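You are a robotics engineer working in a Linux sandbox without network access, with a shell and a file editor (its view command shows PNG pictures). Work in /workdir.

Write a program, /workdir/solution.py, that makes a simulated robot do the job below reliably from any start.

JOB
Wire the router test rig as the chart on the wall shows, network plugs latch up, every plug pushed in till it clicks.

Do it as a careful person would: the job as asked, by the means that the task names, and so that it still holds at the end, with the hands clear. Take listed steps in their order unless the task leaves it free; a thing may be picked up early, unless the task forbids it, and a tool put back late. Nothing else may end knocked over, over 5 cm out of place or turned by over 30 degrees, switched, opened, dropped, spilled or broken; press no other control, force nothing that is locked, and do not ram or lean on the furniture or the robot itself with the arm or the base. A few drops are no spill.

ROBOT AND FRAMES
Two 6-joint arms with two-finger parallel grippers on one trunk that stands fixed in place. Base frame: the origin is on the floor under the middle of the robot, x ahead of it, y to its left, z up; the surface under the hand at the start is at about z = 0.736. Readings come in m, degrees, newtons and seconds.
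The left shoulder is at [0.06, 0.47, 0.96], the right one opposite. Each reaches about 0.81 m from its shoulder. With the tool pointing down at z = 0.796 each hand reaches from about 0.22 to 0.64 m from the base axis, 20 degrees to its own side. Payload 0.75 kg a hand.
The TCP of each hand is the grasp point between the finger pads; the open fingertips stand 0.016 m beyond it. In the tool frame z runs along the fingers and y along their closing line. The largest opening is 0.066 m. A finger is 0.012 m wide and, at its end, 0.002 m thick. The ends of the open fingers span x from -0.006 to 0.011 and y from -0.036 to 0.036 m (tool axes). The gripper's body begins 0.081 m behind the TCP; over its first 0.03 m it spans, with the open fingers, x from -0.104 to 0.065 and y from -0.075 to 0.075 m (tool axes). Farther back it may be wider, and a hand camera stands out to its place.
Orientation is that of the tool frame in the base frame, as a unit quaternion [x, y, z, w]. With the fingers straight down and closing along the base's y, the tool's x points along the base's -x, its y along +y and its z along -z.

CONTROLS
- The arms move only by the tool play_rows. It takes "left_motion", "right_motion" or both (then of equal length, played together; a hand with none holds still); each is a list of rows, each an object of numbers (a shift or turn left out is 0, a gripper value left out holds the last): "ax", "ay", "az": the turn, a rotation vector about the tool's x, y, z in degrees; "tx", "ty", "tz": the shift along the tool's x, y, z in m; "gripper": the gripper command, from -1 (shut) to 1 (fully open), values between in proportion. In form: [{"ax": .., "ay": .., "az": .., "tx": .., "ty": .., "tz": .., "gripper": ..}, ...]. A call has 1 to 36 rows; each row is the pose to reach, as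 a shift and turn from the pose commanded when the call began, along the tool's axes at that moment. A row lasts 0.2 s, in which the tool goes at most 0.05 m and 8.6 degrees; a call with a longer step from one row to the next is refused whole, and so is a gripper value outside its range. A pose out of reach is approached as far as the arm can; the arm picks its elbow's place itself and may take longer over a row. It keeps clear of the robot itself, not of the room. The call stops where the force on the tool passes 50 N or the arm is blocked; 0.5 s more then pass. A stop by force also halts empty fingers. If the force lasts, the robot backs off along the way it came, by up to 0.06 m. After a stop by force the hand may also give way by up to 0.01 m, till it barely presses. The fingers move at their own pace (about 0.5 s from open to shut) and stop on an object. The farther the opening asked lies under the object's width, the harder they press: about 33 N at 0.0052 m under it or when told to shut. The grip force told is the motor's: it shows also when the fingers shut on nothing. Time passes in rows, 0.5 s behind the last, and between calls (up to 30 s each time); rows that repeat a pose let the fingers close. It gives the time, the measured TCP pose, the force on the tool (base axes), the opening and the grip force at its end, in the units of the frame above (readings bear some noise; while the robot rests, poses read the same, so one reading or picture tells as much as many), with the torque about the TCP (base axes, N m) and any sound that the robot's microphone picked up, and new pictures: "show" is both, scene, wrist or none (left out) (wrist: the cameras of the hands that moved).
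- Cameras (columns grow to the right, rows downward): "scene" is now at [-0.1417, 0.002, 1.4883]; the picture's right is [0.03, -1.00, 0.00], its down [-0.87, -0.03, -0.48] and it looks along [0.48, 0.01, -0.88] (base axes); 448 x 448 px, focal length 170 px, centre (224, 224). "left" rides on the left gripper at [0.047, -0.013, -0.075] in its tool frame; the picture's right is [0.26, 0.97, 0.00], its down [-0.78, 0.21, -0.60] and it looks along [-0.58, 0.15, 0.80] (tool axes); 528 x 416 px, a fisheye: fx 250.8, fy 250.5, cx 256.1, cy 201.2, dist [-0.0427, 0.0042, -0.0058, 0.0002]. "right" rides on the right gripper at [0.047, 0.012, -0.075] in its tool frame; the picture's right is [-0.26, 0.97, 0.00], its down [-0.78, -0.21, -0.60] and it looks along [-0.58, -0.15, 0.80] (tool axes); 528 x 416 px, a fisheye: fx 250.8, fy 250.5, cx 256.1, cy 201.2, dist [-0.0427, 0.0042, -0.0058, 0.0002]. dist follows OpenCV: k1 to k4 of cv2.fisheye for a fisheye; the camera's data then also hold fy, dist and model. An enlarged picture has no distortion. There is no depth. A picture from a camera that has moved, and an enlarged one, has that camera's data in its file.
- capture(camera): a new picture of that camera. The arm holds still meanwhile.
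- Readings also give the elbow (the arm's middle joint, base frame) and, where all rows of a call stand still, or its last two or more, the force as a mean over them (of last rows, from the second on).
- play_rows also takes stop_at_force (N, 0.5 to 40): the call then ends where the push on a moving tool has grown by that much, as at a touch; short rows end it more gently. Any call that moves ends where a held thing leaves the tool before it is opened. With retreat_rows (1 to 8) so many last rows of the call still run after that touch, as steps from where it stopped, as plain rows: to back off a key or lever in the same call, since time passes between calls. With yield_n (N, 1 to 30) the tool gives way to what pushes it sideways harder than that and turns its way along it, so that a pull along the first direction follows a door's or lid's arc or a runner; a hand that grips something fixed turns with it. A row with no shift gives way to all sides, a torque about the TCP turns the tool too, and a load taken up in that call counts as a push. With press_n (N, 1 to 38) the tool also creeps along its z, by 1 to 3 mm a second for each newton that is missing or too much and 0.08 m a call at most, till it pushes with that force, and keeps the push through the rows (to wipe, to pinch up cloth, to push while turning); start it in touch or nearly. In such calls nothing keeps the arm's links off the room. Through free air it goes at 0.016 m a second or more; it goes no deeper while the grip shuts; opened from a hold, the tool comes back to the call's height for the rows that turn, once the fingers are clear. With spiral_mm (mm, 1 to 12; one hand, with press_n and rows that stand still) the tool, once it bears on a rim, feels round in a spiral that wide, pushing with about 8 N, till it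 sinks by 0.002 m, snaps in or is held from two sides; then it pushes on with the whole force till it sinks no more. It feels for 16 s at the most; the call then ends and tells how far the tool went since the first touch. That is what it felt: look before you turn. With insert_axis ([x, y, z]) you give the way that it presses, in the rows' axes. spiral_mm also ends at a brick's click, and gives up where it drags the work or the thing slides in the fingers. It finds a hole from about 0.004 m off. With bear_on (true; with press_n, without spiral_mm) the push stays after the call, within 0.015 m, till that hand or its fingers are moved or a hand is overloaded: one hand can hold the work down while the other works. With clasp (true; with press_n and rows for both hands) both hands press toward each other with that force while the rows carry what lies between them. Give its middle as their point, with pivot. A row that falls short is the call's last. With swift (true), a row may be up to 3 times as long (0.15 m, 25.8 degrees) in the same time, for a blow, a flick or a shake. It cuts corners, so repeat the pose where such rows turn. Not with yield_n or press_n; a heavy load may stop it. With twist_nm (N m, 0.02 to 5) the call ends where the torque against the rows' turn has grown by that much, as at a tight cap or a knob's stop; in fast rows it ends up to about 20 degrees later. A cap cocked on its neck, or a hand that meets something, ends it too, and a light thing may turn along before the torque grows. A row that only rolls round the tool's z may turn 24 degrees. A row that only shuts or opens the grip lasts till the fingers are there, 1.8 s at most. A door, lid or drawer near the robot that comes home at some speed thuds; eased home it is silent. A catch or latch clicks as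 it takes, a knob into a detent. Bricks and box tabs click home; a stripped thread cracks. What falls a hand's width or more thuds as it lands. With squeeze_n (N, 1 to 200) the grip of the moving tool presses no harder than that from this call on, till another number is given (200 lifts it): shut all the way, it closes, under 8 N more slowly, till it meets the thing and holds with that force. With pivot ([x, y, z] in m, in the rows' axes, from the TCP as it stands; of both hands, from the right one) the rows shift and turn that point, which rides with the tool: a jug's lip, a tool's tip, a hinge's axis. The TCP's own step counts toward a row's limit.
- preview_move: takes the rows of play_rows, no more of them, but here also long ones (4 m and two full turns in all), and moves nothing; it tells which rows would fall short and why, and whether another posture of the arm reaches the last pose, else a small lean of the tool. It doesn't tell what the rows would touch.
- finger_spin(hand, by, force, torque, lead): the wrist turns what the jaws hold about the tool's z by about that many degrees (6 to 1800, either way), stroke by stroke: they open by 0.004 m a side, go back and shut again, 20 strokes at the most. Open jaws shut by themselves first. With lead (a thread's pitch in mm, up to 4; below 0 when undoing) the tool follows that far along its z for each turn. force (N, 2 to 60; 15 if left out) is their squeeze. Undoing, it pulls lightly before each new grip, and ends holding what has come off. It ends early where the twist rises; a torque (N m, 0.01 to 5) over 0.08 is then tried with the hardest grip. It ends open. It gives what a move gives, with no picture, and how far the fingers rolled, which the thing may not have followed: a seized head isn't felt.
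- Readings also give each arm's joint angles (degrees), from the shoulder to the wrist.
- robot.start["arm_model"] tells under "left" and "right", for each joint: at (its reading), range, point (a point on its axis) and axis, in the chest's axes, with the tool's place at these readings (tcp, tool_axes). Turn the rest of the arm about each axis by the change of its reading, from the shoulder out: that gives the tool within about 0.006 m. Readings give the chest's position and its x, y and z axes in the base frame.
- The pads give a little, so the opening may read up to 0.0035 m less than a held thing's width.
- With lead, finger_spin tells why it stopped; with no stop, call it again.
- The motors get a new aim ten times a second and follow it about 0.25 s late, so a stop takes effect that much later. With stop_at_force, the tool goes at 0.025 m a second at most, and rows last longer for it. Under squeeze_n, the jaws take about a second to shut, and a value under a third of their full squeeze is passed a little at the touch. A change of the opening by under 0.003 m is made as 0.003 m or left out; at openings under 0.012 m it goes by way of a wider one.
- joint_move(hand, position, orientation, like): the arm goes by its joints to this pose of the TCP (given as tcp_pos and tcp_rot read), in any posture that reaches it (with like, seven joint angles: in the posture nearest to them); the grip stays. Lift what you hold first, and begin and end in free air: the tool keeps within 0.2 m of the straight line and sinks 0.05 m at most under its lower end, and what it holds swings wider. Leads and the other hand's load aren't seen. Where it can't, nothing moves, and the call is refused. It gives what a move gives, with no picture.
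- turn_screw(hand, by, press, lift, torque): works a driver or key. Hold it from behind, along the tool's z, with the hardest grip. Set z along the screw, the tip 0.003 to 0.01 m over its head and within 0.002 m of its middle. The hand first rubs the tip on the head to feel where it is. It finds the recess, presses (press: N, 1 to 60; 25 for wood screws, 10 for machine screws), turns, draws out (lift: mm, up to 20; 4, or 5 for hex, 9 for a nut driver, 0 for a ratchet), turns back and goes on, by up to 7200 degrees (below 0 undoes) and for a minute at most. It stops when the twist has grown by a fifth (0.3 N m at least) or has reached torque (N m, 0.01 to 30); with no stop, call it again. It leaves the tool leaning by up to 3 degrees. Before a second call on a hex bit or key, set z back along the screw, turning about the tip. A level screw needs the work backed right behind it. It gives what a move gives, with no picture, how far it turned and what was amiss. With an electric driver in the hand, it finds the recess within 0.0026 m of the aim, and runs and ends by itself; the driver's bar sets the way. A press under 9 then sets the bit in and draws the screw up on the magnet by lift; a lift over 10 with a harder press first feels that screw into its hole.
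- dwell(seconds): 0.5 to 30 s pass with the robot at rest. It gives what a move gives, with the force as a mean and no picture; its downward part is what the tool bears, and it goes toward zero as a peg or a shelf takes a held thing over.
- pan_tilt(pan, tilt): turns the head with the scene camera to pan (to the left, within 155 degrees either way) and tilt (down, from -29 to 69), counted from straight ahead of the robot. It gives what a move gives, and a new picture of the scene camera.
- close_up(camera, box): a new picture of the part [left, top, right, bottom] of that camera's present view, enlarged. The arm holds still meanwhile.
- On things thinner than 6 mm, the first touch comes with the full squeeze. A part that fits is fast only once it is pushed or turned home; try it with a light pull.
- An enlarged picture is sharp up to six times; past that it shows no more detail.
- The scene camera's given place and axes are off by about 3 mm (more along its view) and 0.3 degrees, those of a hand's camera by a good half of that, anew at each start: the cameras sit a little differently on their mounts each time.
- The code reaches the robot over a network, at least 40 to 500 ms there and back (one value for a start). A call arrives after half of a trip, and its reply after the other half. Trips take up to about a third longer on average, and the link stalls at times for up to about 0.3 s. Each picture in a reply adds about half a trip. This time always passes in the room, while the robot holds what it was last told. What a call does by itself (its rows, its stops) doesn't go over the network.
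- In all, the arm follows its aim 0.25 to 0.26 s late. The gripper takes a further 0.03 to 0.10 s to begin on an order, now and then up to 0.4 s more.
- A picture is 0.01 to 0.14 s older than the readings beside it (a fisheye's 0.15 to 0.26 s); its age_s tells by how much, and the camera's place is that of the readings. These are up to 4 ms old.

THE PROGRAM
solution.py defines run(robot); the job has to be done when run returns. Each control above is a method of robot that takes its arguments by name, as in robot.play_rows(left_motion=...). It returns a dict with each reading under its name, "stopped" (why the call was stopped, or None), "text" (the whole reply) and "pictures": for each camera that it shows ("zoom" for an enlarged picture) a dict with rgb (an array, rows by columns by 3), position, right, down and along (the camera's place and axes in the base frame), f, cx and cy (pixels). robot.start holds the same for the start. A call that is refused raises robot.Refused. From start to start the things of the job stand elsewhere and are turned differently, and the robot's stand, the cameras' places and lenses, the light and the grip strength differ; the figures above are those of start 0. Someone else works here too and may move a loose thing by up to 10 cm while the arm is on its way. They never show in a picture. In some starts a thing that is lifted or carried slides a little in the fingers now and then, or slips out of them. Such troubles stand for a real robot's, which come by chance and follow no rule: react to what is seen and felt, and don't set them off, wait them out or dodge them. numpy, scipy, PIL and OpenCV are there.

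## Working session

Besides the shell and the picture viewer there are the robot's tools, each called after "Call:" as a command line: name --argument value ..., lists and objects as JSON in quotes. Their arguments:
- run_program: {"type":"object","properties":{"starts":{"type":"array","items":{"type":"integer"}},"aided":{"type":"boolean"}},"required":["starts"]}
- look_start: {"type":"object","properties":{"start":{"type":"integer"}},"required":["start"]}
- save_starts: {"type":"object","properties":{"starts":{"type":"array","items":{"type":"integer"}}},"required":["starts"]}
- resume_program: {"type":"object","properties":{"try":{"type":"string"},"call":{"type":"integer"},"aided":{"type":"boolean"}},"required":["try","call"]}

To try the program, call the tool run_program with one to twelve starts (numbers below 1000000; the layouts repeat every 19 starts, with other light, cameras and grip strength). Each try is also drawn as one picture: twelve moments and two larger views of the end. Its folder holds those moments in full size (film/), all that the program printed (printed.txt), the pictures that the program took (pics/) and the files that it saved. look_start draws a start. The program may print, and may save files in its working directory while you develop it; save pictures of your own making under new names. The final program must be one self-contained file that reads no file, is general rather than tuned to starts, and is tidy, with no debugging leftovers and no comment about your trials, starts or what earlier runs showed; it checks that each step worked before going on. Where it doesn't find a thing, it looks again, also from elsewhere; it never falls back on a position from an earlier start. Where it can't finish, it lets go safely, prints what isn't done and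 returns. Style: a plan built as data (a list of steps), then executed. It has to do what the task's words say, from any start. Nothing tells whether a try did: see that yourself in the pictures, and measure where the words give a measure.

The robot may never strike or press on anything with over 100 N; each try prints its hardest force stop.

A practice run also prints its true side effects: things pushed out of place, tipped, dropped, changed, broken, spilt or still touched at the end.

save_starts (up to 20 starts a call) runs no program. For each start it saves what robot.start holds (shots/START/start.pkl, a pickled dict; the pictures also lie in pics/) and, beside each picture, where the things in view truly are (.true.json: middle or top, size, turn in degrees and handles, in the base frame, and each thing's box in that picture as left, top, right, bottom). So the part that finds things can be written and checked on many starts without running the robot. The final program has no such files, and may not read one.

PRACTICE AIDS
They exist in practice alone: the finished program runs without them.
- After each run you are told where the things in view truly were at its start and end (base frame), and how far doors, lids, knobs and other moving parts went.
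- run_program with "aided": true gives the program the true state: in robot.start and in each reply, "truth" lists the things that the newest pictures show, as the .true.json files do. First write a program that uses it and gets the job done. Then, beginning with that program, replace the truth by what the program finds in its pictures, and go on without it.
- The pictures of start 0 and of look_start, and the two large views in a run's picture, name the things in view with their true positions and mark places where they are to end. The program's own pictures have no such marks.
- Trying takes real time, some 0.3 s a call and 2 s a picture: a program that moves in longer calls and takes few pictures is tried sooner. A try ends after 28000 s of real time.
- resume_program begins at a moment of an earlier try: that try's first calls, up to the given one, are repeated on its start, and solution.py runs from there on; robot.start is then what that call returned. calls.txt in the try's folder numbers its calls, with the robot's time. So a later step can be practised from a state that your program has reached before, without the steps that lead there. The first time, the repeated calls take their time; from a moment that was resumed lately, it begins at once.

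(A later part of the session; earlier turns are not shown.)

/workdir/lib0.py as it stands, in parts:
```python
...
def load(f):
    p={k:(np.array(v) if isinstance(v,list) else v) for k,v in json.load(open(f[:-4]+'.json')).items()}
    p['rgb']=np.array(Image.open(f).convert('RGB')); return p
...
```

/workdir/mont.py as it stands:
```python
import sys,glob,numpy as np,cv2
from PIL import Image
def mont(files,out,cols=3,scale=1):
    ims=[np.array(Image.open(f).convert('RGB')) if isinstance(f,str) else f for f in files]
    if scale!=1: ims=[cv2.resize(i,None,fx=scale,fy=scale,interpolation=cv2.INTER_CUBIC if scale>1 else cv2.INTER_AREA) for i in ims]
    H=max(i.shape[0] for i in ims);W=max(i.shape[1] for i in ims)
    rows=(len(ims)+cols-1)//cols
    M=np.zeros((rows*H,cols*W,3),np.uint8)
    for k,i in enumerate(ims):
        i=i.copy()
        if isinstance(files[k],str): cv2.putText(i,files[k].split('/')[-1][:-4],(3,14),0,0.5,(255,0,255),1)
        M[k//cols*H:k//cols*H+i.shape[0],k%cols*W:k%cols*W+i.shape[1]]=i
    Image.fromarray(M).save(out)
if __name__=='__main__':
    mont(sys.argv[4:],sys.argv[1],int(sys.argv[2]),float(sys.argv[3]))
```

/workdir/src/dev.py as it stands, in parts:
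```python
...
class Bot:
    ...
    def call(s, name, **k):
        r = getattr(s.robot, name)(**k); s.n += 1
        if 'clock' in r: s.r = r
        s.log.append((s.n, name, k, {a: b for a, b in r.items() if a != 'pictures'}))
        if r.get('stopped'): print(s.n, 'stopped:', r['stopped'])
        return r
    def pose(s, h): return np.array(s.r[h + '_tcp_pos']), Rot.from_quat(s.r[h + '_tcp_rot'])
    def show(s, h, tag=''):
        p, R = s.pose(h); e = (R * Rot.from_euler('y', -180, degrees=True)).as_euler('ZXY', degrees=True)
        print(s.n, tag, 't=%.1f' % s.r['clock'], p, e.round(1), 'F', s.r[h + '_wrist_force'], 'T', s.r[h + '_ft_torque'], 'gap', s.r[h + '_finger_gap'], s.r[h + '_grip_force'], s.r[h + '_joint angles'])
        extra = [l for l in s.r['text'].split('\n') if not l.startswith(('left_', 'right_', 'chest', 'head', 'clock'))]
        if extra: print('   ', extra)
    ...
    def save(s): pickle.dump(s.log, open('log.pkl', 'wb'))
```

View /workdir/tmp/a.png

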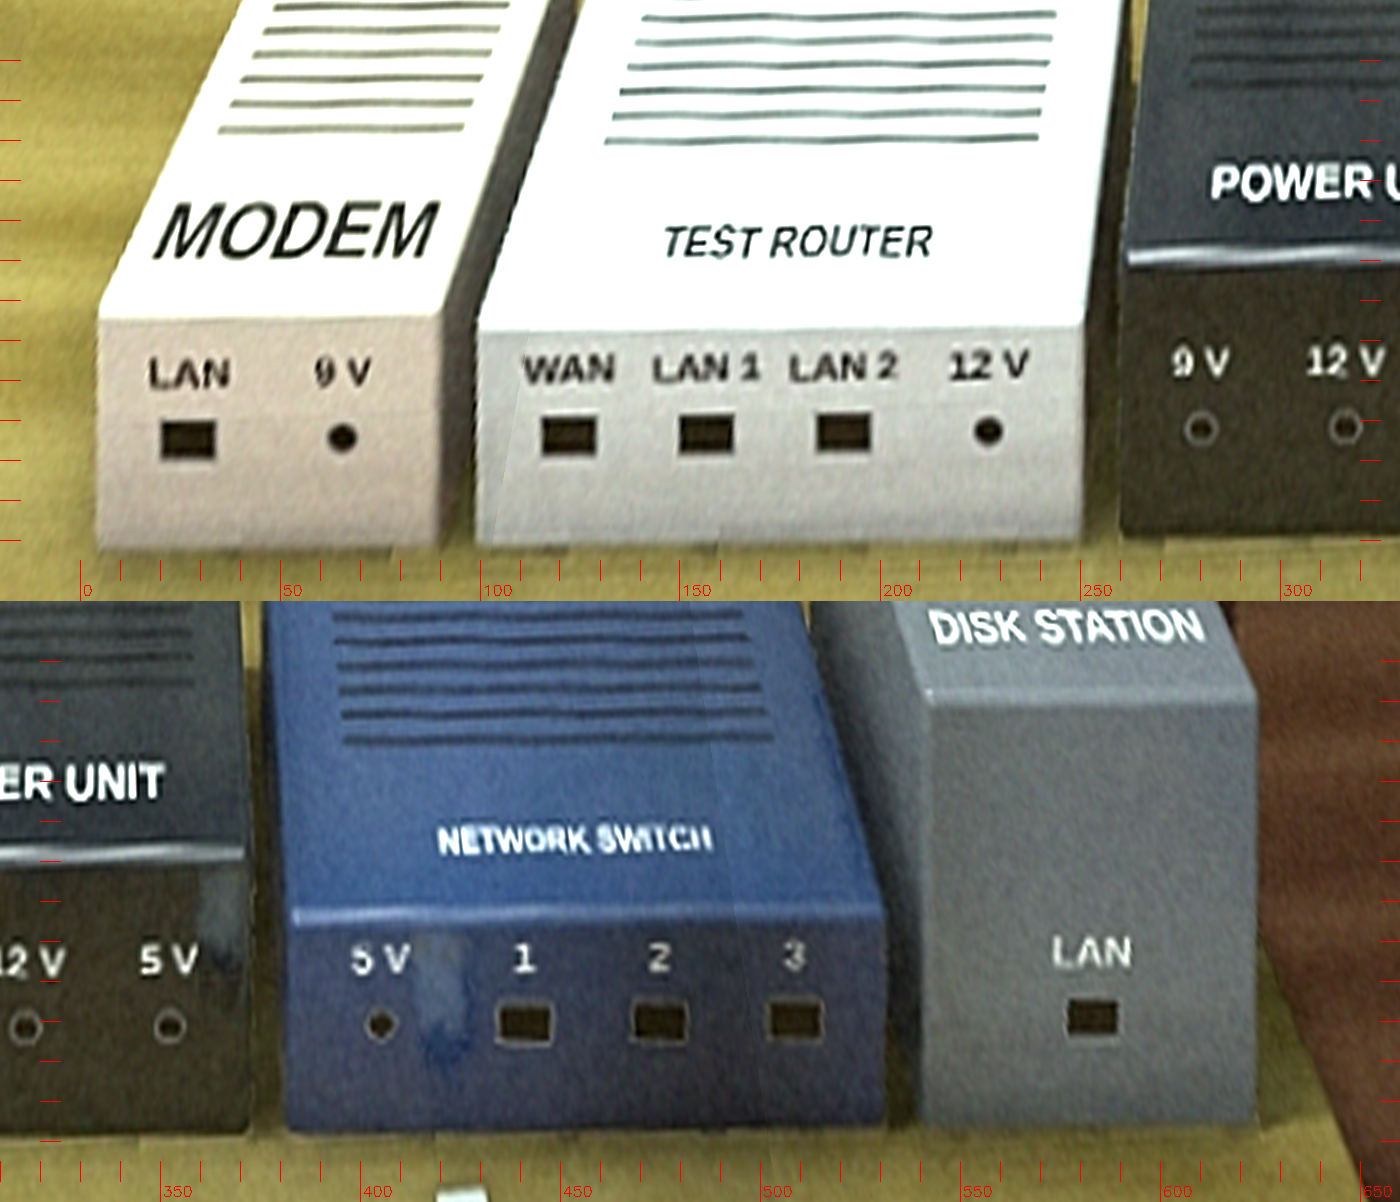

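```bash
cd /workdir; cat > src/a_base.py <<'EOF'
"""Wires the router test rig as the chart on the wall shows.

The head camera reads the chart and finds the rig and the leads. Each plug is then taken from
the bench and led into its socket under the eye of the hand's own camera. Places are kept in
the rig's frame: x into the devices, y to the left along their fronts, z up from the bench.
"""
import itertools
from dataclasses import dataclass, field

import cv2
import numpy as np
from scipy import ndimage
from scipy.optimize import least_squares, minimize
from scipy.spatial.transform import Rotation

MM = 0.001
X, Y, Z = np.eye(3)


# ---------------------------------------------------------------- geometry

def unit(v):
    return v / np.linalg.norm(v, axis=-1, keepdims=True)


def turn(rotvec):
    return Rotation.from_rotvec(rotvec).as_matrix()


def rotvec(matrix):
    return Rotation.from_matrix(matrix).as_rotvec()


def heading(yaw):
    return np.array([np.cos(yaw), np.sin(yaw), 0.0])


def wrap(angle):
    return (angle + np.pi) % (2 * np.pi) - np.pi


@dataclass
class Pose:
    """A rigid frame: its axes are the columns of R, its origin is p."""
    R: np.ndarray
    p: np.ndarray

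    def __matmul__(self, other):
        return Pose(self.R @ other.R, self.R @ other.p + self.p)

    def __call__(self, points):
        return np.asarray(points) @ self.R.T + self.p

    def inverse(self):
        return Pose(self.R.T, -self.R.T @ self.p)

    def local(self, points):
        return (np.asarray(points) - self.p) @ self.R

    def shifted(self, shift):
        return Pose(self.R, self.p + shift)

    def nudged(self, six):
        """This frame shifted by six[:3] and turned about its origin by six[3:]."""
        return Pose(turn(six[3:]) @ self.R, self.p + six[:3])


class View:
    """A picture with its camera. Pixel centres lie at whole numbers."""

    def __init__(self, picture, pose=None):
        self.picture = picture
        self.rgb = np.asarray(picture["rgb"], np.float32)
        self.focal = np.array([picture["f"], picture.get("fy", picture["f"])])
        self.centre = np.array([picture["cx"], picture["cy"]]) - 0.5
        self.dist = picture.get("dist") if picture.get("model") == "fisheye" else None
        axes = np.column_stack([picture["right"], picture["down"], picture["along"]])
        self.pose = pose or Pose(Rotation.from_matrix(axes).as_matrix(), np.array(picture["position"]))

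    def seen_from(self, pose):
        return View(self.picture, pose)

    def pixels(self, local):
        """Where points given in the camera's own axes show."""
        if self.dist is None:
            return local[..., :2] / np.maximum(local[..., 2:], 1e-6) * self.focal + self.centre
        radius = np.maximum(np.linalg.norm(local[..., :2], axis=-1, keepdims=True), 1e-9)
        angle = np.minimum(np.arctan2(radius, local[..., 2:]), 1.4)
        return local[..., :2] / radius * self._bend(angle) * self.focal + self.centre

    def _bend(self, angle):
        return angle * (1 + sum(k * angle ** (2 * i + 2) for i, k in enumerate(self.dist)))

    def project(self, points):
        return self.pixels(self.pose.local(points))

    def rays(self, pixels):
        flat = (np.asarray(pixels, float) - self.centre) / self.focal
        if self.dist is None:
            return unit(np.concatenate([flat, np.ones_like(flat[..., :1])], -1)) @ self.pose.R.T
        bent = np.maximum(np.linalg.norm(flat, axis=-1, keepdims=True), 1e-9)
        angles = np.linspace(0, 1.4, 400)
        angle = np.interp(bent, self._bend(angles), angles)
        return np.concatenate([flat / bent * np.sin(angle), np.cos(angle)], -1) @ self.pose.R.T

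    def on_plane(self, pixels, normal, offset):
        rays = self.rays(pixels)
        return self.pose.p + rays * ((offset - self.pose.p @ normal) / (rays @ normal))[..., None]

    def shows(self, pixels, margin=1):
        height, width = self.rgb.shape[:2]
        inside = ((pixels >= margin) & (pixels <= [width - 1 - margin, height - 1 - margin])).all(-1)
        if self.dist is not None:
            inside &= np.linalg.norm(pixels - self.centre, axis=-1) < self.focal[0] - margin
        return inside

    def sample(self, points, image=None):
        """Colours at a grid of points, and which of these are in the picture."""
        pixels = self.project(points).astype(np.float32)
        image = self.rgb if image is None else image
        colours = cv2.remap(image, pixels[..., 0], pixels[..., 1], cv2.INTER_LINEAR,
                            borderMode=cv2.BORDER_REPLICATE)
        return colours, self.shows(pixels)


def grid(centre, across, down, size, step):
    """A flat grid of points round centre, size = (width, height)."""
    columns, rows = (np.arange(-round(s / 2 / step), round(s / 2 / step) + 1) * step for s in size)
    return np.asarray(centre) + columns[None, :, None] * across + rows[:, None, None] * down


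def mosaic(views, points):
    """Colours at a grid of points, each from the view that has it nearest its middle."""
    colours = np.zeros(points.shape, np.float32)
    best = np.full(points.shape[:2], np.inf)
    for view in views:
        sampled, inside = view.sample(points)
        off = np.abs(view.project(points) - np.array(view.rgb.shape[1::-1]) / 2).max(-1)
        better = inside & (off < best)
        colours[better], best[better] = sampled[better], off[better]
    return colours, np.isfinite(best)


def blur(image, sigma):
    return cv2.GaussianBlur(image, (0, 0), sigma)


def log_grey(rgb):
    return np.log(rgb.mean(-1) + 12)


def peak(scores):
    """The highest score and its place (column, row) from the middle, to a fraction of a cell."""
    row, column = np.unravel_index(np.argmax(scores), scores.shape)
    if not (0 < row < scores.shape[0] - 1 and 0 < column < scores.shape[1] - 1):
        return -1.0, np.zeros(2)
    place = np.array([column, row], float) - (np.array(scores.shape[::-1]) - 1) / 2
    for k, (a, b, c) in enumerate((scores[row, column - 1:column + 2], scores[row - 1:row + 2, column])):
        place[k] += 0.5 * (a - c) / min(a - 2 * b + c, -1e-9)
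    return float(scores[row, column]), place
EOF
cat > src/b_rig.py <<'EOF'


# ---------------------------------------------------------------- the rig

@dataclass(frozen=True)
class Device:
    left: float
    right: float
    height: float
    shade: float


@dataclass(frozen=True)
class Socket:
    name: str
    kind: str
    y: float
    device: int

    @property
    def centre(self):
        return np.array([0.0, self.y, SOCKET_HEIGHT])


SOCKET_HEIGHT = 28 * MM
DEVICES = (Device(0.310, 0.225, 0.058, 0.85), Device(0.215, 0.065, 0.055, 0.9),
           Device(0.056, -0.056, 0.070, 0.2), Device(-0.065, -0.215, 0.055, 0.28),
           Device(-0.225, -0.310, 0.110, 0.42))
SOCKETS = (Socket("modem LAN", "network", 0.2870, 0), Socket("modem 9 V", "power", 0.2490, 0),
           Socket("router WAN", "network", 0.1930, 1), Socket("router LAN 1", "network", 0.1590, 1),
           Socket("router LAN 2", "network", 0.1250, 1), Socket("router 12 V", "power", 0.0890, 1),
           Socket("power unit 9 V", "power", 0.0360, 2), Socket("power unit 12 V", "power", 0.0, 2),
           Socket("power unit 5 V", "power", -0.0360, 2), Socket("switch 5 V", "power", -0.0890, 3),
           Socket("switch 1", "network", -0.1250, 3), Socket("switch 2", "network", -0.1590, 3),
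           Socket("switch 3", "network", -0.1930, 3), Socket("disk station LAN", "network", -0.2680, 4))
LABEL_HEIGHT = 44.5 * MM
NETWORK_MOUTH = (6.6 * MM, 4.8 * MM)
POWER_MOUTH = 3.3 * MM
MOUTH_RIM = 0.6 * MM
BENCH_GUESS = 0.736


def outside_mouth(socket, points):
    """How far points of the front face lie outside a socket's mouth."""
    off = np.abs(points[..., 1:] - socket.centre[1:])
    if socket.kind == "power":
        return np.linalg.norm(off, axis=-1) - POWER_MOUTH
    return (off - NETWORK_MOUTH).max(-1)


def drawn_front(points, step):
    """The brightness that the devices' fronts are expected to have at these points."""
    image = np.full(points.shape[:2], 0.3, np.float32)
    for device in DEVICES:
        image[(points[..., 1] < device.left) & (points[..., 1] > device.right)] = device.shade
    for socket in SOCKETS:
        out = outside_mouth(socket, points)
        for edge, shade in ((MOUTH_RIM, 0.5), (0.0, 0.14)):
            image += np.clip(0.5 + (edge - out) / step, 0, 1).astype(np.float32) * (shade - image)
    return np.log(image)


def match(image, template):
    return peak(cv2.matchTemplate(image.astype(np.float32), template.astype(np.float32), cv2.TM_CCOEFF_NORMED))


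def rough_rig(views):
    """Searches the bench for the row of sockets; gives the rig's frame in the base frame."""
    step, best = 1.5 * MM, (-1.0, None)
    front = grid([0, 0, SOCKET_HEIGHT - 4 * MM], -Y, -Z, (0.62, 0.028), step)
    template = blur(drawn_front(front, step), 1.0)
    template = template - 0.8 * blur(template, 6)
    for yaw in np.radians(np.arange(-16, 16.1, 0.5)):
        ahead, left = heading(yaw), heading(yaw + np.pi / 2)
        middle = np.array([0.48, 0.06, BENCH_GUESS + SOCKET_HEIGHT - 4 * MM])
        colours, _ = mosaic(views, grid(middle, -left, -0.82 * ahead, (1.0, 0.3), step))
        image = blur(log_grey(colours), 0.6)
        score, place = match(image - 0.8 * blur(image, 6), template)
        if score > best[0]:
            origin = middle - step * (place[0] * left + place[1] * 0.82 * ahead)
            best = score, Pose(turn(yaw * Z), np.array([origin[0], origin[1], BENCH_GUESS]))
    return best


def socket_sightings(views, reach):
    """Where each socket shows in views that are placed in the rig's frame."""
    step, sightings = 0.4 * MM, []
    for socket in SOCKETS:
        size = np.array([22, 17] if socket.kind == "network" else [15, 15]) * MM
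        template = drawn_front(grid(socket.centre, -Y, -Z, size, step), step)
        template = cv2.GaussianBlur(template, (0, 0), sigmaX=1.1, sigmaY=1.6)
        for view in views:
            colours, inside = view.sample(grid(socket.centre, -Y, -Z, size + 2 * reach, step))
            score, place = match(log_grey(colours), template)
            if inside.all() and score > 0.55:
                sightings.append((socket, view, view.project(socket.centre - step * np.array([0, *place]))))
    return sightings


def find_rig(views):
    """The rig's frame in the base frame as the head camera has it, or None."""
    score, rig = rough_rig(views)
    if score < 0.4:
        return None
    for reach in (9 * MM, 3 * MM):
        sightings = socket_sightings([view.seen_from(rig.inverse() @ view.pose) for view in views], reach)

        def misses(q):
            moved = Pose(np.eye(3), np.zeros(3)).nudged(q)
            off = [view.project(moved(socket.centre)) - seen for socket, view, seen in sightings]
            return np.r_[np.ravel(off) / 0.3, q[2] / 0.02, q[3] / 0.003, q[4] / 0.0001]

        if len({socket for socket, _, _ in sightings}) < 9:
            return None
        fit = least_squares(misses, np.zeros(6), loss="soft_l1", x_scale=0.01)
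        rig = rig @ Pose(np.eye(3), np.zeros(3)).nudged(fit.x)
    return rig if np.median(np.abs(fit.fun)) < 2 else None
EOF
cat > dl.py <<'EOF'
import glob,json,pickle,sys,time
from PIL import Image
from mont import mont
for _f in sorted(glob.glob('/workdir/src/[a-y]_*.py')): exec(compile(open(_f).read(),_f,'exec'))
np.set_printoptions(precision=4,suppress=True,linewidth=220)
def loadpic(f):
    p={k:(np.array(v) if isinstance(v,list) else v) for k,v in json.load(open(f[:-4]+'.json')).items()}
    p['rgb']=np.array(Image.open(f).convert('RGB')); return p
def survey(i):
    d=glob.glob(f'/workdir/runs/00[456]_start{i}')[0]
    return [View(loadpic(f'{d}/pics/00{k}_zoom.png')) for k in (4,5,6,7)]
def truth0(i): return json.load(open(f'/workdir/shots/{i}/pics/000_scene.true.json'))['things']
def u8(a,g=1): return np.ascontiguousarray(np.clip(a*g,0,255).astype(np.uint8))
EOF
python3 - <<'EOF'
from dl import *
res={k:[] for k in range(14)}; fr=[]; tops=[]
for i in range(19):
    V=survey(i)[1:]; t=time.time()
    s,r0=rough_rig(V); rig=find_rig(V)
    z=truth0(i)[1]['foot_top_z'][0]
    if rig is None: print(i,s,None); continue
    W=[v.seen_from(rig.inverse()@v.pose) for v in V]
    S=socket_sightings(W,3*MM)
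    for so,v,px in S: res[SOCKETS.index(so)].append((v.on_plane(px,X,0)-so.centre)[1:]*1000)
    print(i,round(s,2),rig.p,np.degrees(rotvec(rig.R)).round(2),'dz',round((rig.p[2]-z)*1000,1),len({a for a,_,_ in S}),round(time.time()-t,1))
    fr.append(mosaic(W,grid([0,0,0.06],-Y,-Z,(0.68,0.14),0.00025))[0])
for k in res: print(k,len(res[k]),np.median(res[k],0).round(2),np.std(res[k],0).round(2))
m=np.mean(fr,0); np.save('tmp/front.npy',m); out=u8(m,1.2)
for d in DEVICES:
    for y in (d.left,d.right):
        c=int(round((0.34-y)/0.00025)); out[int((0.13-d.height)/0.00025)::8,c]=(255,0,0)
    out[int((0.13-d.height)/0.00025),int((0.34-d.left)/0.00025):int((0.34-d.right)/0.00025):8]=(255,0,0)
out[520,::8]=(255,0,0)
mont([out[:,:1400],out[:,1320:]],'tmp/a.png',1)
EOF
```

```text
0 0.87 [0.4721 0.0651 0.7368] [0.33 0.01 3.56] dz 0.8 14 10.4
1 0.84 [0.4633 0.0749 0.7284] [0.04 0.   2.74] dz -3.6 13 8.3
2 0.88 [0.4897 0.1211 0.732 ] [0.11 0.01 6.1 ] dz -5.0 14 8.5
3 0.84 [ 0.4589 -0.0036  0.7337] [-0.1   0.01 -6.35] dz 2.7 14 8.6
4 0.87 [0.5153 0.1225 0.731 ] [-0.08 -0.    3.86] dz -4.0 14 8.8
5 0.86 [0.4849 0.0194 0.7269] [ 0.3  -0.01 -2.22] dz -3.1 14 8.8
6 0.85 [ 0.4697 -0.0086  0.7229] [-0.15 -0.    0.18] dz -3.1 14 8.7
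7 0.83 [ 0.4579 -0.0328  0.7441] [ 0.28 -0.01 -2.95] dz 3.1 14 9.2
8 0.83 [0.467  0.0014 0.7254] [-0.07 -0.    1.2 ] dz -0.6 13 10.0
9 0.82 [ 0.4522 -0.0435  0.732 ] [ 0.01 -0.   -6.68] dz 3.0 14 8.8
10 0.84 [0.4667 0.0089 0.7254] [ 0.12 -0.   -2.7 ] dz -1.6 14 9.1
11 0.88 [0.4636 0.0334 0.7307] [ 0.2 -0.  -0.9] dz -3.3 14 9.0
12 0.83 [ 0.4578 -0.0016  0.7418] [ 0.06 -0.   -1.6 ] dz 5.8 13 9.2
13 0.86 [ 0.4578 -0.0225  0.7355] [-0.12 -0.    3.72] dz 0.5 14 9.1
14 0.86 [ 0.4454 -0.0077  0.733 ] [-0.12  0.01 -5.16] dz -1.0 13 9.3
15 0.86 [0.4494 0.0514 0.7357] [-0.01 -0.    2.15] dz 3.7 14 9.0
16 0.79 [0.4654 0.005  0.723 ] [ 0.04 -0.   -3.1 ] dz -5.0 14 9.0
17 0.81 [ 0.4415 -0.0384  0.7413] [-0.12  0.   -1.74] dz 0.3 14 9.3
18 0.84 [0.4371 0.0103 0.736 ] [-0.11 -0.    0.78] dz 6.0 14 8.5
0 26 [ 0.01 -0.05] [0.03 0.04]
1 33 [-0.    0.06] [0.02 0.04]
2 36 [ 0.02 -0.08] [0.02 0.04]
3 37 [-0.01  0.  ] [0.02 0.04]
4 32 [-0.02  0.04] [0.02 0.04]
5 26 [-0.  0.] [0.03 0.05]
6 33 [-0.    0.02] [0.04 0.05]
7 32 [0.   0.02] [0.04 0.04]
8 34 [0.01 0.01] [0.04 0.05]
9 35 [ 0.01 -0.02] [0.04 0.07]
10 26 [0.   0.03] [0.05 0.14]
11 23 [-0.01 -0.06] [0.04 0.13]
12 21 [0.   0.04] [0.03 0.09]
13 19 [-0.   -0.05] [0.04 0.13]
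```

View /workdir/tmp/a.png

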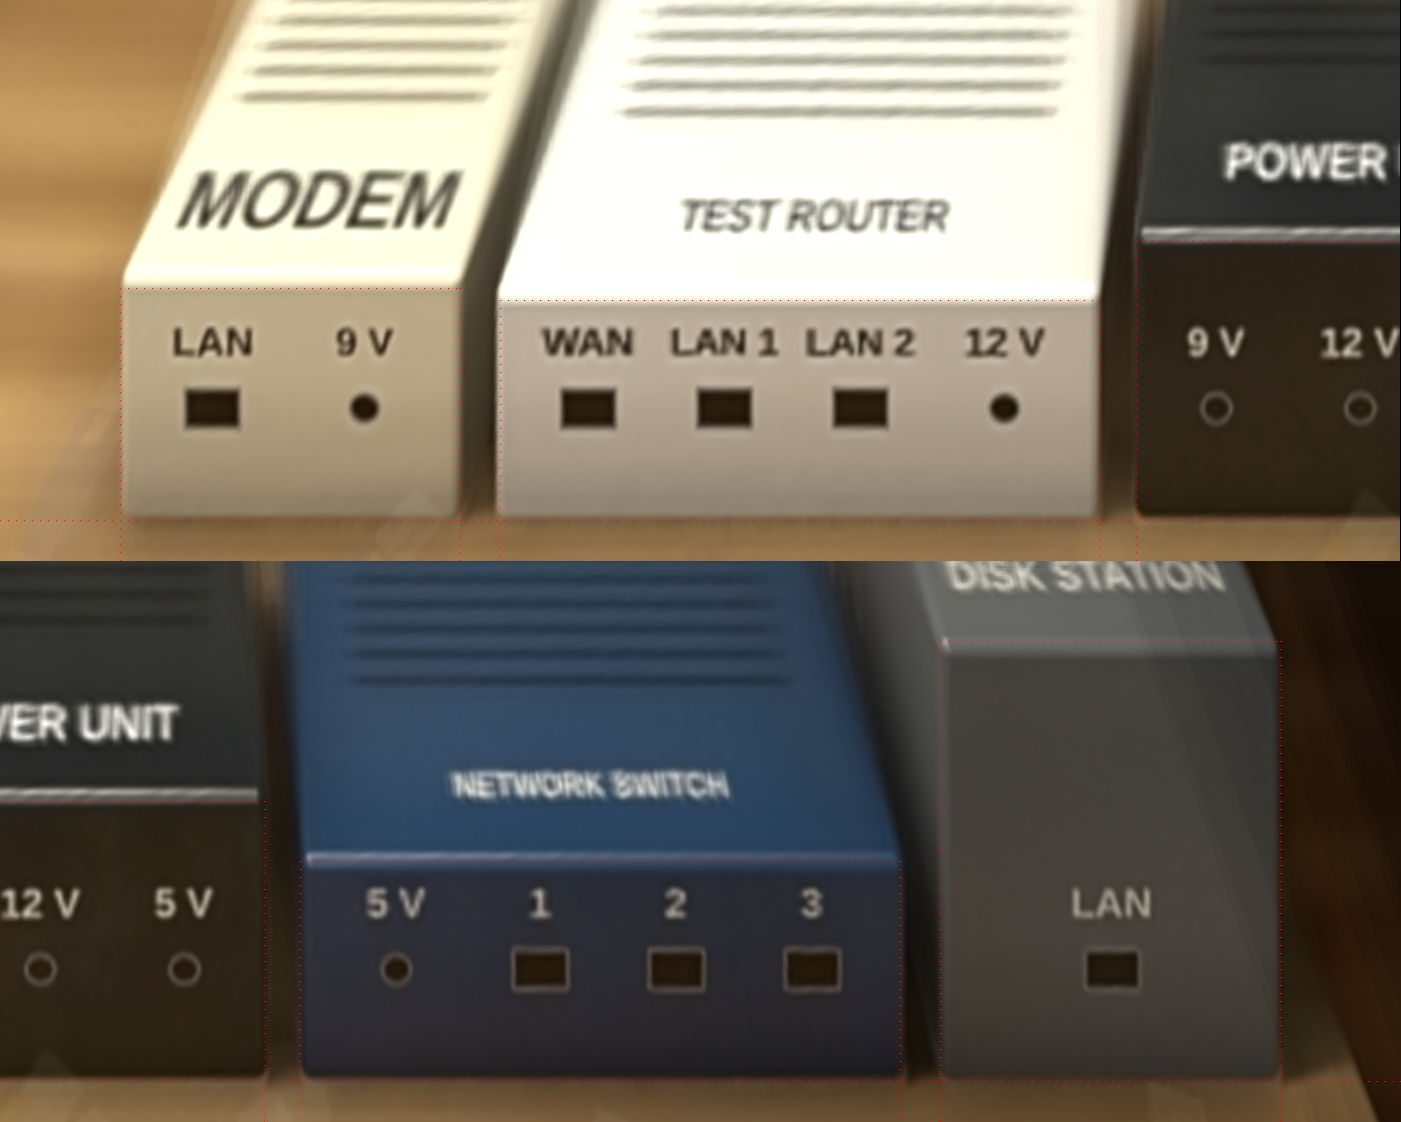

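```bash
cd /workdir; python3 - <<'EOF'
import re
s=open('src/b_rig.py').read()
s=s.replace('''DEVICES = (Device(0.310, 0.225, 0.058, 0.85), Device(0.215, 0.065, 0.055, 0.9),
           Device(0.056, -0.056, 0.070, 0.2), Device(-0.065, -0.215, 0.055, 0.28),
           Device(-0.225, -0.310, 0.110, 0.42))''','''DEVICES = (Device(0.310, 0.226, 0.060, 0.85), Device(0.216, 0.066, 0.056, 0.9),
           Device(0.056, -0.056, 0.072, 0.2), Device(-0.066, -0.216, 0.056, 0.28),
           Device(-0.226, -0.310, 0.110, 0.42))''')
s=s.replace('''    for yaw in np.radians(np.arange(-16, 16.1, 0.5)):
        ahead, left = heading(yaw), heading(yaw + np.pi / 2)
        middle = np.array([0.48, 0.06, BENCH_GUESS + SOCKET_HEIGHT - 4 * MM])
        colours, _ = mosaic(views, grid(middle, -left, -0.82 * ahead, (1.0, 0.3), step))
        image = blur(log_grey(colours), 0.6)
        score, place = match(image - 0.8 * blur(image, 6), template)
''','''    middle = np.array([0.48, 0.06, BENCH_GUESS + SOCKET_HEIGHT - 4 * MM])
    level = blur(log_grey(mosaic(views, grid(middle, -Y, -X, (1.1, 0.6), MM))[0]), 0.8)
    for yaw in np.radians(np.arange(-20, 20.1, 0.5)):
        ahead, left = heading(yaw), heading(yaw + np.pi / 2)
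        off = grid(np.zeros(3), -left, -0.82 * ahead, (1.0, 0.3), step).astype(np.float32) / MM
        image = cv2.remap(level, 550 - off[..., 1], 300 - off[..., 0], cv2.INTER_LINEAR)
        score, place = match(image - 0.8 * blur(image, 6), template)
''')
open('src/b_rig.py','w').write(s)
EOF
cat > tmp/loc.py <<'EOF'
from dl import *
class Mark:
    def __init__(s,name,centre,across,down,size,views,step=0.5*MM):
        s.name,s.centre,s.across,s.down,s.size,s.step=name,np.array(centre),across,down,np.array(size),step
        s.t=log_grey(mosaic(views,grid(centre,across,down,size,step))[0])
        s.normal=np.cross(down,across)
def marks(W):
    M=[]
    for k,so in enumerate(SOCKETS):
        M.append(Mark(f's{k}',so.centre,-Y,-Z,(0.022,0.017) if so.kind=='network' else (0.016,0.015),W))
        M.append(Mark(f'l{k}',[0,so.y,LABEL_HEIGHT],-Y,-Z,(0.028,0.012),W))
    for k,d in enumerate(DEVICES):
        for sg in (-1,1):
            M.append(Mark(f't{k}{sg}',[0.018,(d.left+d.right)/2+sg*0.018,d.height],-Y,-X,(0.036,0.020),W))
    return M
def sight(v,M,reach,th=0.6,multi=False):
    out=[]; g=log_grey(v.rgb)
    for m in M:
        d=v.pose.p-m.centre; D=np.linalg.norm(d); c=d@m.normal/D
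        px=v.project(m.centre)
        if c<0.35 or D/v.focal[0]/c>2.2*MM or not v.shows(px,8): continue
        im,ins=v.sample(grid(m.centre,m.across,m.down,m.size+2*reach,m.step),g)
        im=cv2.GaussianBlur(im,(0,0),0.8)
        sc=cv2.matchTemplate(im,m.t,cv2.TM_CCOEFF_NORMED)
        for _ in range(3 if multi else 1):
            s,pl=peak(sc)
            if s>th: out.append((m,v.project(m.centre+m.step*(pl[0]*m.across+pl[1]*m.down)),s))
            r,cc=np.unravel_index(np.argmax(sc),sc.shape); sc[max(0,r-12):r+13,max(0,cc-12):cc+13]=-1
    return out
def coarse(v,M):
    S=sight(v,M,0.035,0.55,True)
    if len(S)<3: return None
    a=v.rays(np.array([s[1] for s in S])); b=unit(np.array([s[0].centre for s in S])-v.pose.p); w=np.array([s[2] for s in S])-0.45
    ids=np.array([M.index(s[0]) for s in S]); best=(0,None)
    for i,j in itertools.combinations(np.argsort(-w)[:25],2):
        if ids[i]==ids[j] or b[i]@b[j]>0.995 or abs(np.arccos(min(a[i]@a[j],1))-np.arccos(b[i]@b[j]))>0.05: continue
        R=Rotation.align_vectors(b[[i,j]],a[[i,j]])[0]
        if R.magnitude()>0.25: continue
        e=np.linalg.norm(R.apply(a)-b,axis=1); ok=e<0.03
        sc=(w*np.clip(1-(e/0.035)**2,0,1)).sum()
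        if sc>best[0]: best=(sc,[s for s,o in zip(S,ok) if o])
    return best[1]
def fit(v0,S,sp=0.01,sr=0.07):
    P=np.array([s[0].centre for s in S]); U=np.array([s[1] for s in S])
    def f(q): return np.r_[((v0.pixels(v0.pose.nudged(q).local(P))-U)/0.4).ravel(),q[:3]/sp,q[3:]/sr]
    r=least_squares(f,np.zeros(6),x_scale=0.01); r=least_squares(f,r.x,loss='cauchy',f_scale=1.5,x_scale=0.01)
    return r
def locate(v0,M):
    S=coarse(v0,M)
    if not S or len(S)<3: return None
    for reach in (0.007,0.003):
        r=fit(v0,S); v=v0.seen_from(v0.pose.nudged(r.x)); S=sight(v,M,reach,0.65)
        if len(S)<3: return None
    r=fit(v0,S); e=np.linalg.norm(r.fun[:-6].reshape(-1,2),axis=1)*0.4
    return r,[s for s,x in zip(S,e) if x<1.5],e
if __name__=='__main__':
  for st in (0,3):
    d=f'runs/008_start{st}'
    V=[View(loadpic(f'{d}/pics/00{k}_zoom.png')) for k in (4,5,6)]
    t=time.time(); rig=find_rig(V); print(rig.p,time.time()-t); W=[v.seen_from(rig.inverse()@v.pose) for v in V]; M=marks(W)
    out=[]
    for i,(h,r) in enumerate(pickle.load(open(d+'/views.pkl','rb'))):
        v=View(r['pictures'][h]); v=v.seen_from(rig.inverse()@v.pose)
        L=locate(v,M)
        if L is None: print(h,i,None); continue
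        res,S,e=L; sd=np.sqrt(np.diag(np.linalg.inv(res.jac.T@res.jac)))
        if st==0 and (i%36<24 and i%2==0 or i%36>=30): print(h,i,len(S),len(e),np.median(e).round(2),(res.x[:3]*1000).round(1),np.degrees(res.x[3:]).round(1),'sd',(sd[:3]*1000).round(1),np.degrees(sd[3:]).round(1))
        out.append((h,i,{k:x for k,x in r.items() if k!='pictures'},r['pictures'][h],[(m.name,m.centre,u,s) for m,u,s in S]))
    pickle.dump((rig.R,rig.p,out),open(f'tmp/obs{st}.pkl','wb'))
EOF
PYTHONPATH=. python3 tmp/loc.py
```

```text
Traceback (most recent call last):
  File "/workdir/tmp/loc.py", line 1, in <module>
    from dl import *
  File "/workdir/dl.py", line 3, in <module>
    from mont import mont
  File "/workdir/mont.py", line 1, in <module>
    import sys,glob,numpy as np,cv2
ModuleNotFoundError: No module named 'cv2'
```

```bash
cd /workdir; echo $PYTHONPATH; python3 - < tmp/loc.py
```

```text
[0.4721 0.0652 0.7368] 1.0017120838165283
right 0 4 4 0.16 [-1.4 -1.   0.9] [ 1.6  2.5 -2.9] sd [4.2 3.2 6.8] [0.3 2.5 1. ]
right 1 None
right 2 4 4 0.1 [-0.4 -3.2 -0.5] [ 2.   2.1 -2. ] sd [2.4 5.5 5.1] [0.6 1.8 1.8]
right 4 5 5 0.13 [ 0.1 -2.5 -0.7] [ 1.9  2.1 -1.9] sd [2.2 1.4 5.3] [0.2 2.  0.4]
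right 6 7 7 0.1 [ 0.7 -2.4  0.9] [ 2.   2.8 -1.7] sd [1.7 0.9 4.4] [0.1 1.7 0.3]
right 8 7 7 0.15 [ 0.6 -2.8  1.2] [ 2.2  2.9 -1.2] sd [1.6 0.7 3.9] [0.1 1.5 0.2]
right 10 5 5 0.17 [ 1.2 -3.3  3.7] [ 2.1  4.1 -0.2] sd [2.4 3.6 5.1] [0.4 2.1 1.3]
right 12 6 6 0.18 [ 1.5 -2.7  3. ] [ 1.8  3.9 -0.7] sd [1.9 0.9 4.8] [0.1 2.  0.3]
right 14 6 6 0.18 [ 1.2 -2.4  1.8] [ 2.   3.2 -0.9] sd [2.2 0.8 6. ] [0.1 2.4 0.3]
right 16 6 6 0.09 [ 0.5 -2.8  0.2] [ 2.3  2.5 -1.4] sd [1.6 0.9 4.3] [0.1 1.7 0.3]
right 18 7 7 0.14 [ 0.8 -2.9  0.4] [ 1.9  2.6 -1.7] sd [1.7 0.8 4.3] [0.1 1.6 0.2]
right 20 6 6 0.19 [-0.1 -2.7 -1.2] [ 1.8  2.  -2. ] sd [1.8 0.8 4.8] [0.1 1.8 0.2]
right 22 3 3 0.06 [-1.8 -0.6 -1.6] [ 1.7  1.6 -2.9] sd [4.5 5.  6.7] [0.4 2.5 1.4]
right 23 None
right 30 13 13 0.24 [-1.5 -1.1 -1.5] [ 2.4  1.2 -1.2] sd [2.1 1.  2.5] [0.2 0.9 0.2]
right 31 10 10 0.21 [ 0.9 -1.1  0.1] [ 2.4  2.2 -1.1] sd [3.7 3.4 5.1] [0.4 1.3 0.6]
right 32 22 22 0.16 [ 0.9 -3.1  0.5] [ 1.9  2.8 -1. ] sd [2.  0.5 3.1] [0.1 0.9 0.1]
right 33 9 9 0.15 [ 0.7 -1.4  1.4] [ 2.4  2.5 -0.8] sd [3.3 2.9 5.8] [0.3 1.4 0.6]
right 34 8 8 0.31 [-0.9 -4.9  1.1] [2.8 2.  0.4] sd [3.4 5.  4.2] [0.7 1.3 1.1]
right 35 16 16 0.24 [ 0.9 -2.5  2.5] [2.7 2.3 0.2] sd [2.  0.5 2.7] [0.1 1.  0.1]
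left 36 4 4 0.11 [ 2.6 -0.9  0.7] [ 1.7  0.5 -1.5] sd [2.4 0.8 4.1] [0.2 2.  0.3]
left 38 4 4 0.27 [5.4 0.2 4.7] [ 1.7  2.5 -1.7] sd [3.9 1.6 5.4] [0.3 2.6 0.6]
left 40 5 5 0.2 [4.3 2.1 2.1] [ 1.6  1.9 -2. ] sd [2.2 1.  4. ] [0.2 1.8 0.4]
left 42 7 7 0.08 [4.4 2.2 0.8] [ 1.5  1.  -2.1] sd [1.6 0.6 3.8] [0.1 1.6 0.2]
left 44 6 6 0.17 [5.1 2.1 0.3] [ 1.6  1.  -1.8] sd [2.2 0.8 4.4] [0.1 1.9 0.3]
left 46 6 6 0.18 [5.1 2.4 1.4] [ 1.6  1.4 -1.8] sd [2.2 0.8 4.7] [0.1 1.9 0.3]
left 48 5 5 0.16 [ 5.   2.5 -0.1] [ 1.7  1.1 -1.6] sd [2.  0.8 5.2] [0.1 2.1 0.3]
left 50 7 7 0.27 [4.8 2.3 0.8] [ 1.6  1.1 -1.9] sd [1.9 0.7 4.5] [0.1 1.8 0.3]
left 52 5 5 0.09 [ 4.4  1.9 -0.4] [ 1.6  0.7 -1.9] sd [1.9 0.7 4.1] [0.1 1.7 0.3]
left 54 6 6 0.17 [4.7 1.7 0.6] [ 1.6  1.  -2. ] sd [2.1 0.9 4. ] [0.2 1.8 0.3]
left 56 6 6 0.14 [5.2 1.8 3.2] [ 1.5  1.9 -2.2] sd [1.9 0.8 3.7] [0.2 1.7 0.3]
left 58 4 4 0.37 [ 3.6 -1.  -0.1] [ 2.   0.5 -1.4] sd [2.1 4.8 4.8] [0.8 2.1 1.8]
left 66 8 8 0.09 [ 3.1  2.  -5.5] [ 1.9 -0.8 -1.5] sd [2.1 1.2 2.4] [0.2 1.  0.3]
left 67 17 17 0.15 [ 4.   1.6 -3.3] [ 1.8 -1.1 -1.4] sd [1.8 0.7 2.6] [0.1 0.9 0.2]
left 68 9 9 0.26 [ 4.6  2.1 -3.6] [ 1.9 -0.2 -1.3] sd [2.4 0.9 3.8] [0.2 1.4 0.2]
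left 69 7 7 0.32 [ 4.1  2.4 -5.2] [ 2.  -0.4 -1.3] sd [2.3 0.9 3.8] [0.2 1.5 0.2]
left 70 8 8 0.16 [ 3.8  3.9 -3.6] [ 1.6 -0.4 -1.6] sd [3.  2.9 5.1] [0.4 1.5 0.7]
left 71 11 11 0.1 [ 5.3  1.7 -1.4] [ 1.7  0.4 -1.5] sd [2.1 0.8 5.4] [0.1 1.5 0.2]
[ 0.4586 -0.0036  0.7338] 1.0825889110565186
left 59 None
```

```bash
cd /workdir; cat > tmp/bundle.py <<'EOF'
from dl import *
J=[0,1,3,4,5,6]
def axes(model,q):
    T=Pose(np.eye(3),np.array([0,0,0.96])); A=[];P=[]
    for j in J:
        a=np.array(model['axis'][j]); a=a/np.linalg.norm(a); p=np.array(model['point'][j])
        A.append(T.R@a);P.append(T(p))
        R=turn(a*np.radians(q[j]-model['at'][j])); T=T@Pose(R,p-R@p)
    return np.array(A),np.array(P),T(np.array(model['tcp']))
def grav(A,P,tcp):
    coms=[(P[1]+P[2])/2,(P[2]+P[4])/2,(P[4]*0.6+tcp*0.4)]; ms=[0.8,0.9,0.8]; first=[1,3,5]
    return np.array([sum(m*9.81*A[j]@np.cross(c-P[j],-Z) for c,m,f in zip(coms,ms,first) if j<=f) for j in range(6)])
for st in (0,3):
    R,p,obs=pickle.load(open(f'tmp/obs{st}.pkl','rb')); rig=Pose(R,p)
    start=pickle.load(open(f'shots/{st}/start.pkl','rb'))
    for hand in ('right','left'):
        D=[];qp=None
        for h,i,r,pic,S in obs:
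            if h!=hand: continue
            q=r[h+'_joint angles']; A,P,tcp=axes(start['arm_model'][h],q)
            qq=np.array(q)[J]; sg=np.zeros(6) if qp is None else np.tanh((qq-qp)/0.3); qp=qq
            v=View(pic); D.append((v,A,P,grav(A,P,tcp),sg,np.array([s[1] for s in S]),np.array([s[2] for s in S]),tcp-np.array(r[h+'_tcp_pos']),Pose(Rotation.from_quat(r[h+'_tcp_rot']).as_matrix(),np.array(r[h+'_tcp_pos']))))
        print(st,hand,'fk err',np.mean([d[7] for d in D],0),np.std([d[7] for d in D],0), 'grav',np.mean([d[3] for d in D],0).round(2),np.std([d[3] for d in D],0).round(2))
        for name,sig in (('offs',(0.05,1e-6,1e-6,1e-6)),('+grav',(0.05,0.02,1e-6,1e-6)),('+gsign',(0.05,0.02,1e-6,0.01)),('+back',(0.05,0.02,0.01,0.01))):
            sd=np.r_[[sig[0]]*6,[sig[1]]*6,[sig[2]]*6,[sig[3]]*6,[0.002]*3,[0.003]*3,[0.006]*3,[0.006]*3]
            def f(x):
                y=x*sd; out=[]; rg=rig@Pose(np.eye(3),np.zeros(3)).nudged(y[30:36])
                for v,A,P,g,sg,Pm,U,_,_ in D:
                    dq=y[:6]+y[6:12]*g+y[12:18]*sg+y[18:24]*np.tanh(g/0.1)
                    c=v.pose; cam=c.nudged(np.r_[dq@np.cross(A,c.p-P),dq@A])@Pose(np.eye(3),np.zeros(3)).nudged(y[24:30])
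                    out.append((v.pixels(cam.local(rg(Pm)))-U).ravel()/0.4)
                return np.r_[np.concatenate(out),x]
            r=least_squares(f,np.zeros(len(sd)),loss='soft_l1'); y=r.x*sd; e=r.fun[:-len(sd)]*0.4
            print('  ',name,'rms',e.std().round(2),'med',np.median(np.abs(e)).round(2),'off',np.degrees(y[:6]).round(2),*(['g',np.degrees(y[6:12]).round(2),'bl',np.degrees(y[12:18]).round(2),'gs',np.degrees(y[18:24]).round(2),'cam',(y[24:27]*1000).round(1),np.degrees(y[27:30]).round(2),'rig',(y[30:33]*1000).round(1),np.degrees(y[33:]).round(2)] if name in('+back',) else []))
EOF
python3 tmp/bundle.py
```

```text
0 right fk err [-0.0001  0.0002  0.0001] [0.0003 0.0002 0.0004] grav [ 0.    7.97  3.12  0.23 -0.01  0.  ] [0.   1.39 0.46 0.06 0.08 0.  ]
   offs rms 0.66 med 0.18 off [-0.9   0.06 -0.25  2.88 -0.84 -0.93]
   +grav rms 0.59 med 0.18 off [-0.87  0.82 -0.81  3.04 -0.87 -0.75]
   +gsign rms 0.59 med 0.19 off [-0.86  0.79 -0.79  3.56 -0.9  -0.77]
   +back rms 0.52 med 0.19 off [-0.88  0.79 -0.84  3.17 -1.07 -0.66] g [-0.   -0.09  0.15  0.03 -0.9   0.  ] bl [-0.01 -0.02 -0.03  0.04 -0.05  0.01] gs [ 0.    0.03 -0.03 -0.32  0.08  0.01] cam [-0.2 -0.8  0.9] [-0.04  0.16  0.07] rig [4.5 3.6 1. ] [-0.05 -0.6   0.1 ]
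0 left fk err [-0.  0. -0.] [0.0002 0.0002 0.0003] grav [ 0.    6.62  2.65  0.17 -0.07  0.  ] [0.   1.41 0.46 0.06 0.11 0.  ]
   offs rms 0.36 med 0.18 off [ 0.59  0.53  0.35 -1.65  0.07  0.14]
   +grav rms 0.36 med 0.18 off [ 0.53  0.41  0.32 -1.67  0.02  0.12]
   +gsign rms 0.36 med 0.18 off [ 0.54  0.35  0.35 -1.54  0.01  0.13]
   +back rms 0.35 med 0.16 off [ 0.54  0.46  0.32 -1.57 -0.01  0.12] g [-0.    0.01  0.02  0.06 -0.33 -0.  ] bl [-0.   -0.01 -0.01 -0.01 -0.   -0.02] gs [ 0.    0.02  0.01 -0.11  0.03 -0.  ] cam [-0.4 -0.3  3.7] [ 0.06 -0.06 -0.03] rig [-3.4 -1.1 -3.2] [-0.44 -0.12  0.05]
3 right fk err [-0.0001  0.0001 -0.    ] [0.0003 0.0003 0.0003] grav [ 0.    7.86  3.07  0.23 -0.01  0.  ] [0.   1.42 0.49 0.06 0.08 0.  ]
   offs rms 0.56 med 0.21 off [-0.38 -0.1  -0.43  0.77  0.67 -2.41]
   +grav rms 0.53 med 0.22 off [-0.48  0.07 -0.23  0.73  0.72 -2.42]
   +gsign rms 0.51 med 0.22 off [-0.5   0.04 -0.11 -0.6   0.82 -2.43]
   +back rms 0.48 med 0.22 off [-0.53 -0.03 -0.1   0.08  0.92 -2.59] g [ 0.    0.02 -0.13  0.27  0.89 -0.  ] bl [ 0.    0.03  0.02 -0.03  0.03 -0.02] gs [ 0.   -0.   -0.    0.74 -0.06 -0.  ] cam [-0.1  0.7 -0.7] [ 0.24  0.02 -0.01] rig [ 6.1  2.3 -0.4] [-0.44 -0.4   0.06]
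3 left fk err [-0.0001 -0.0001  0.    ] [0.0003 0.0003 0.0003] grav [ 0.    6.66  2.68  0.17 -0.06 -0.  ] [0.   1.4  0.45 0.06 0.1  0.  ]
   offs rms 0.31 med 0.17 off [ 0.41  0.15 -0.26 -1.57 -2.34  2.63]
   +grav rms 0.27 med 0.15 off [ 1.01  0.4  -0.35 -1.73 -2.2   2.92]
   +gsign rms 0.27 med 0.16 off [ 1.03  0.42 -0.32 -1.83 -2.19  2.9 ]
   +back rms 0.26 med 0.15 off [ 1.04  0.3  -0.26 -1.86 -2.17  2.88] g [ 0.    0.01 -0.05 -0.19 -0.98 -0.  ] bl [ 0.    0.    0.01  0.02  0.   -0.01] gs [ 0.    0.01 -0.01  0.13  0.08  0.  ] cam [1.4 0.8 1.4] [ 0.11  0.   -0.07] rig [10.1  2.9  0.8] [ 0.15 -0.76 -0.03]
```

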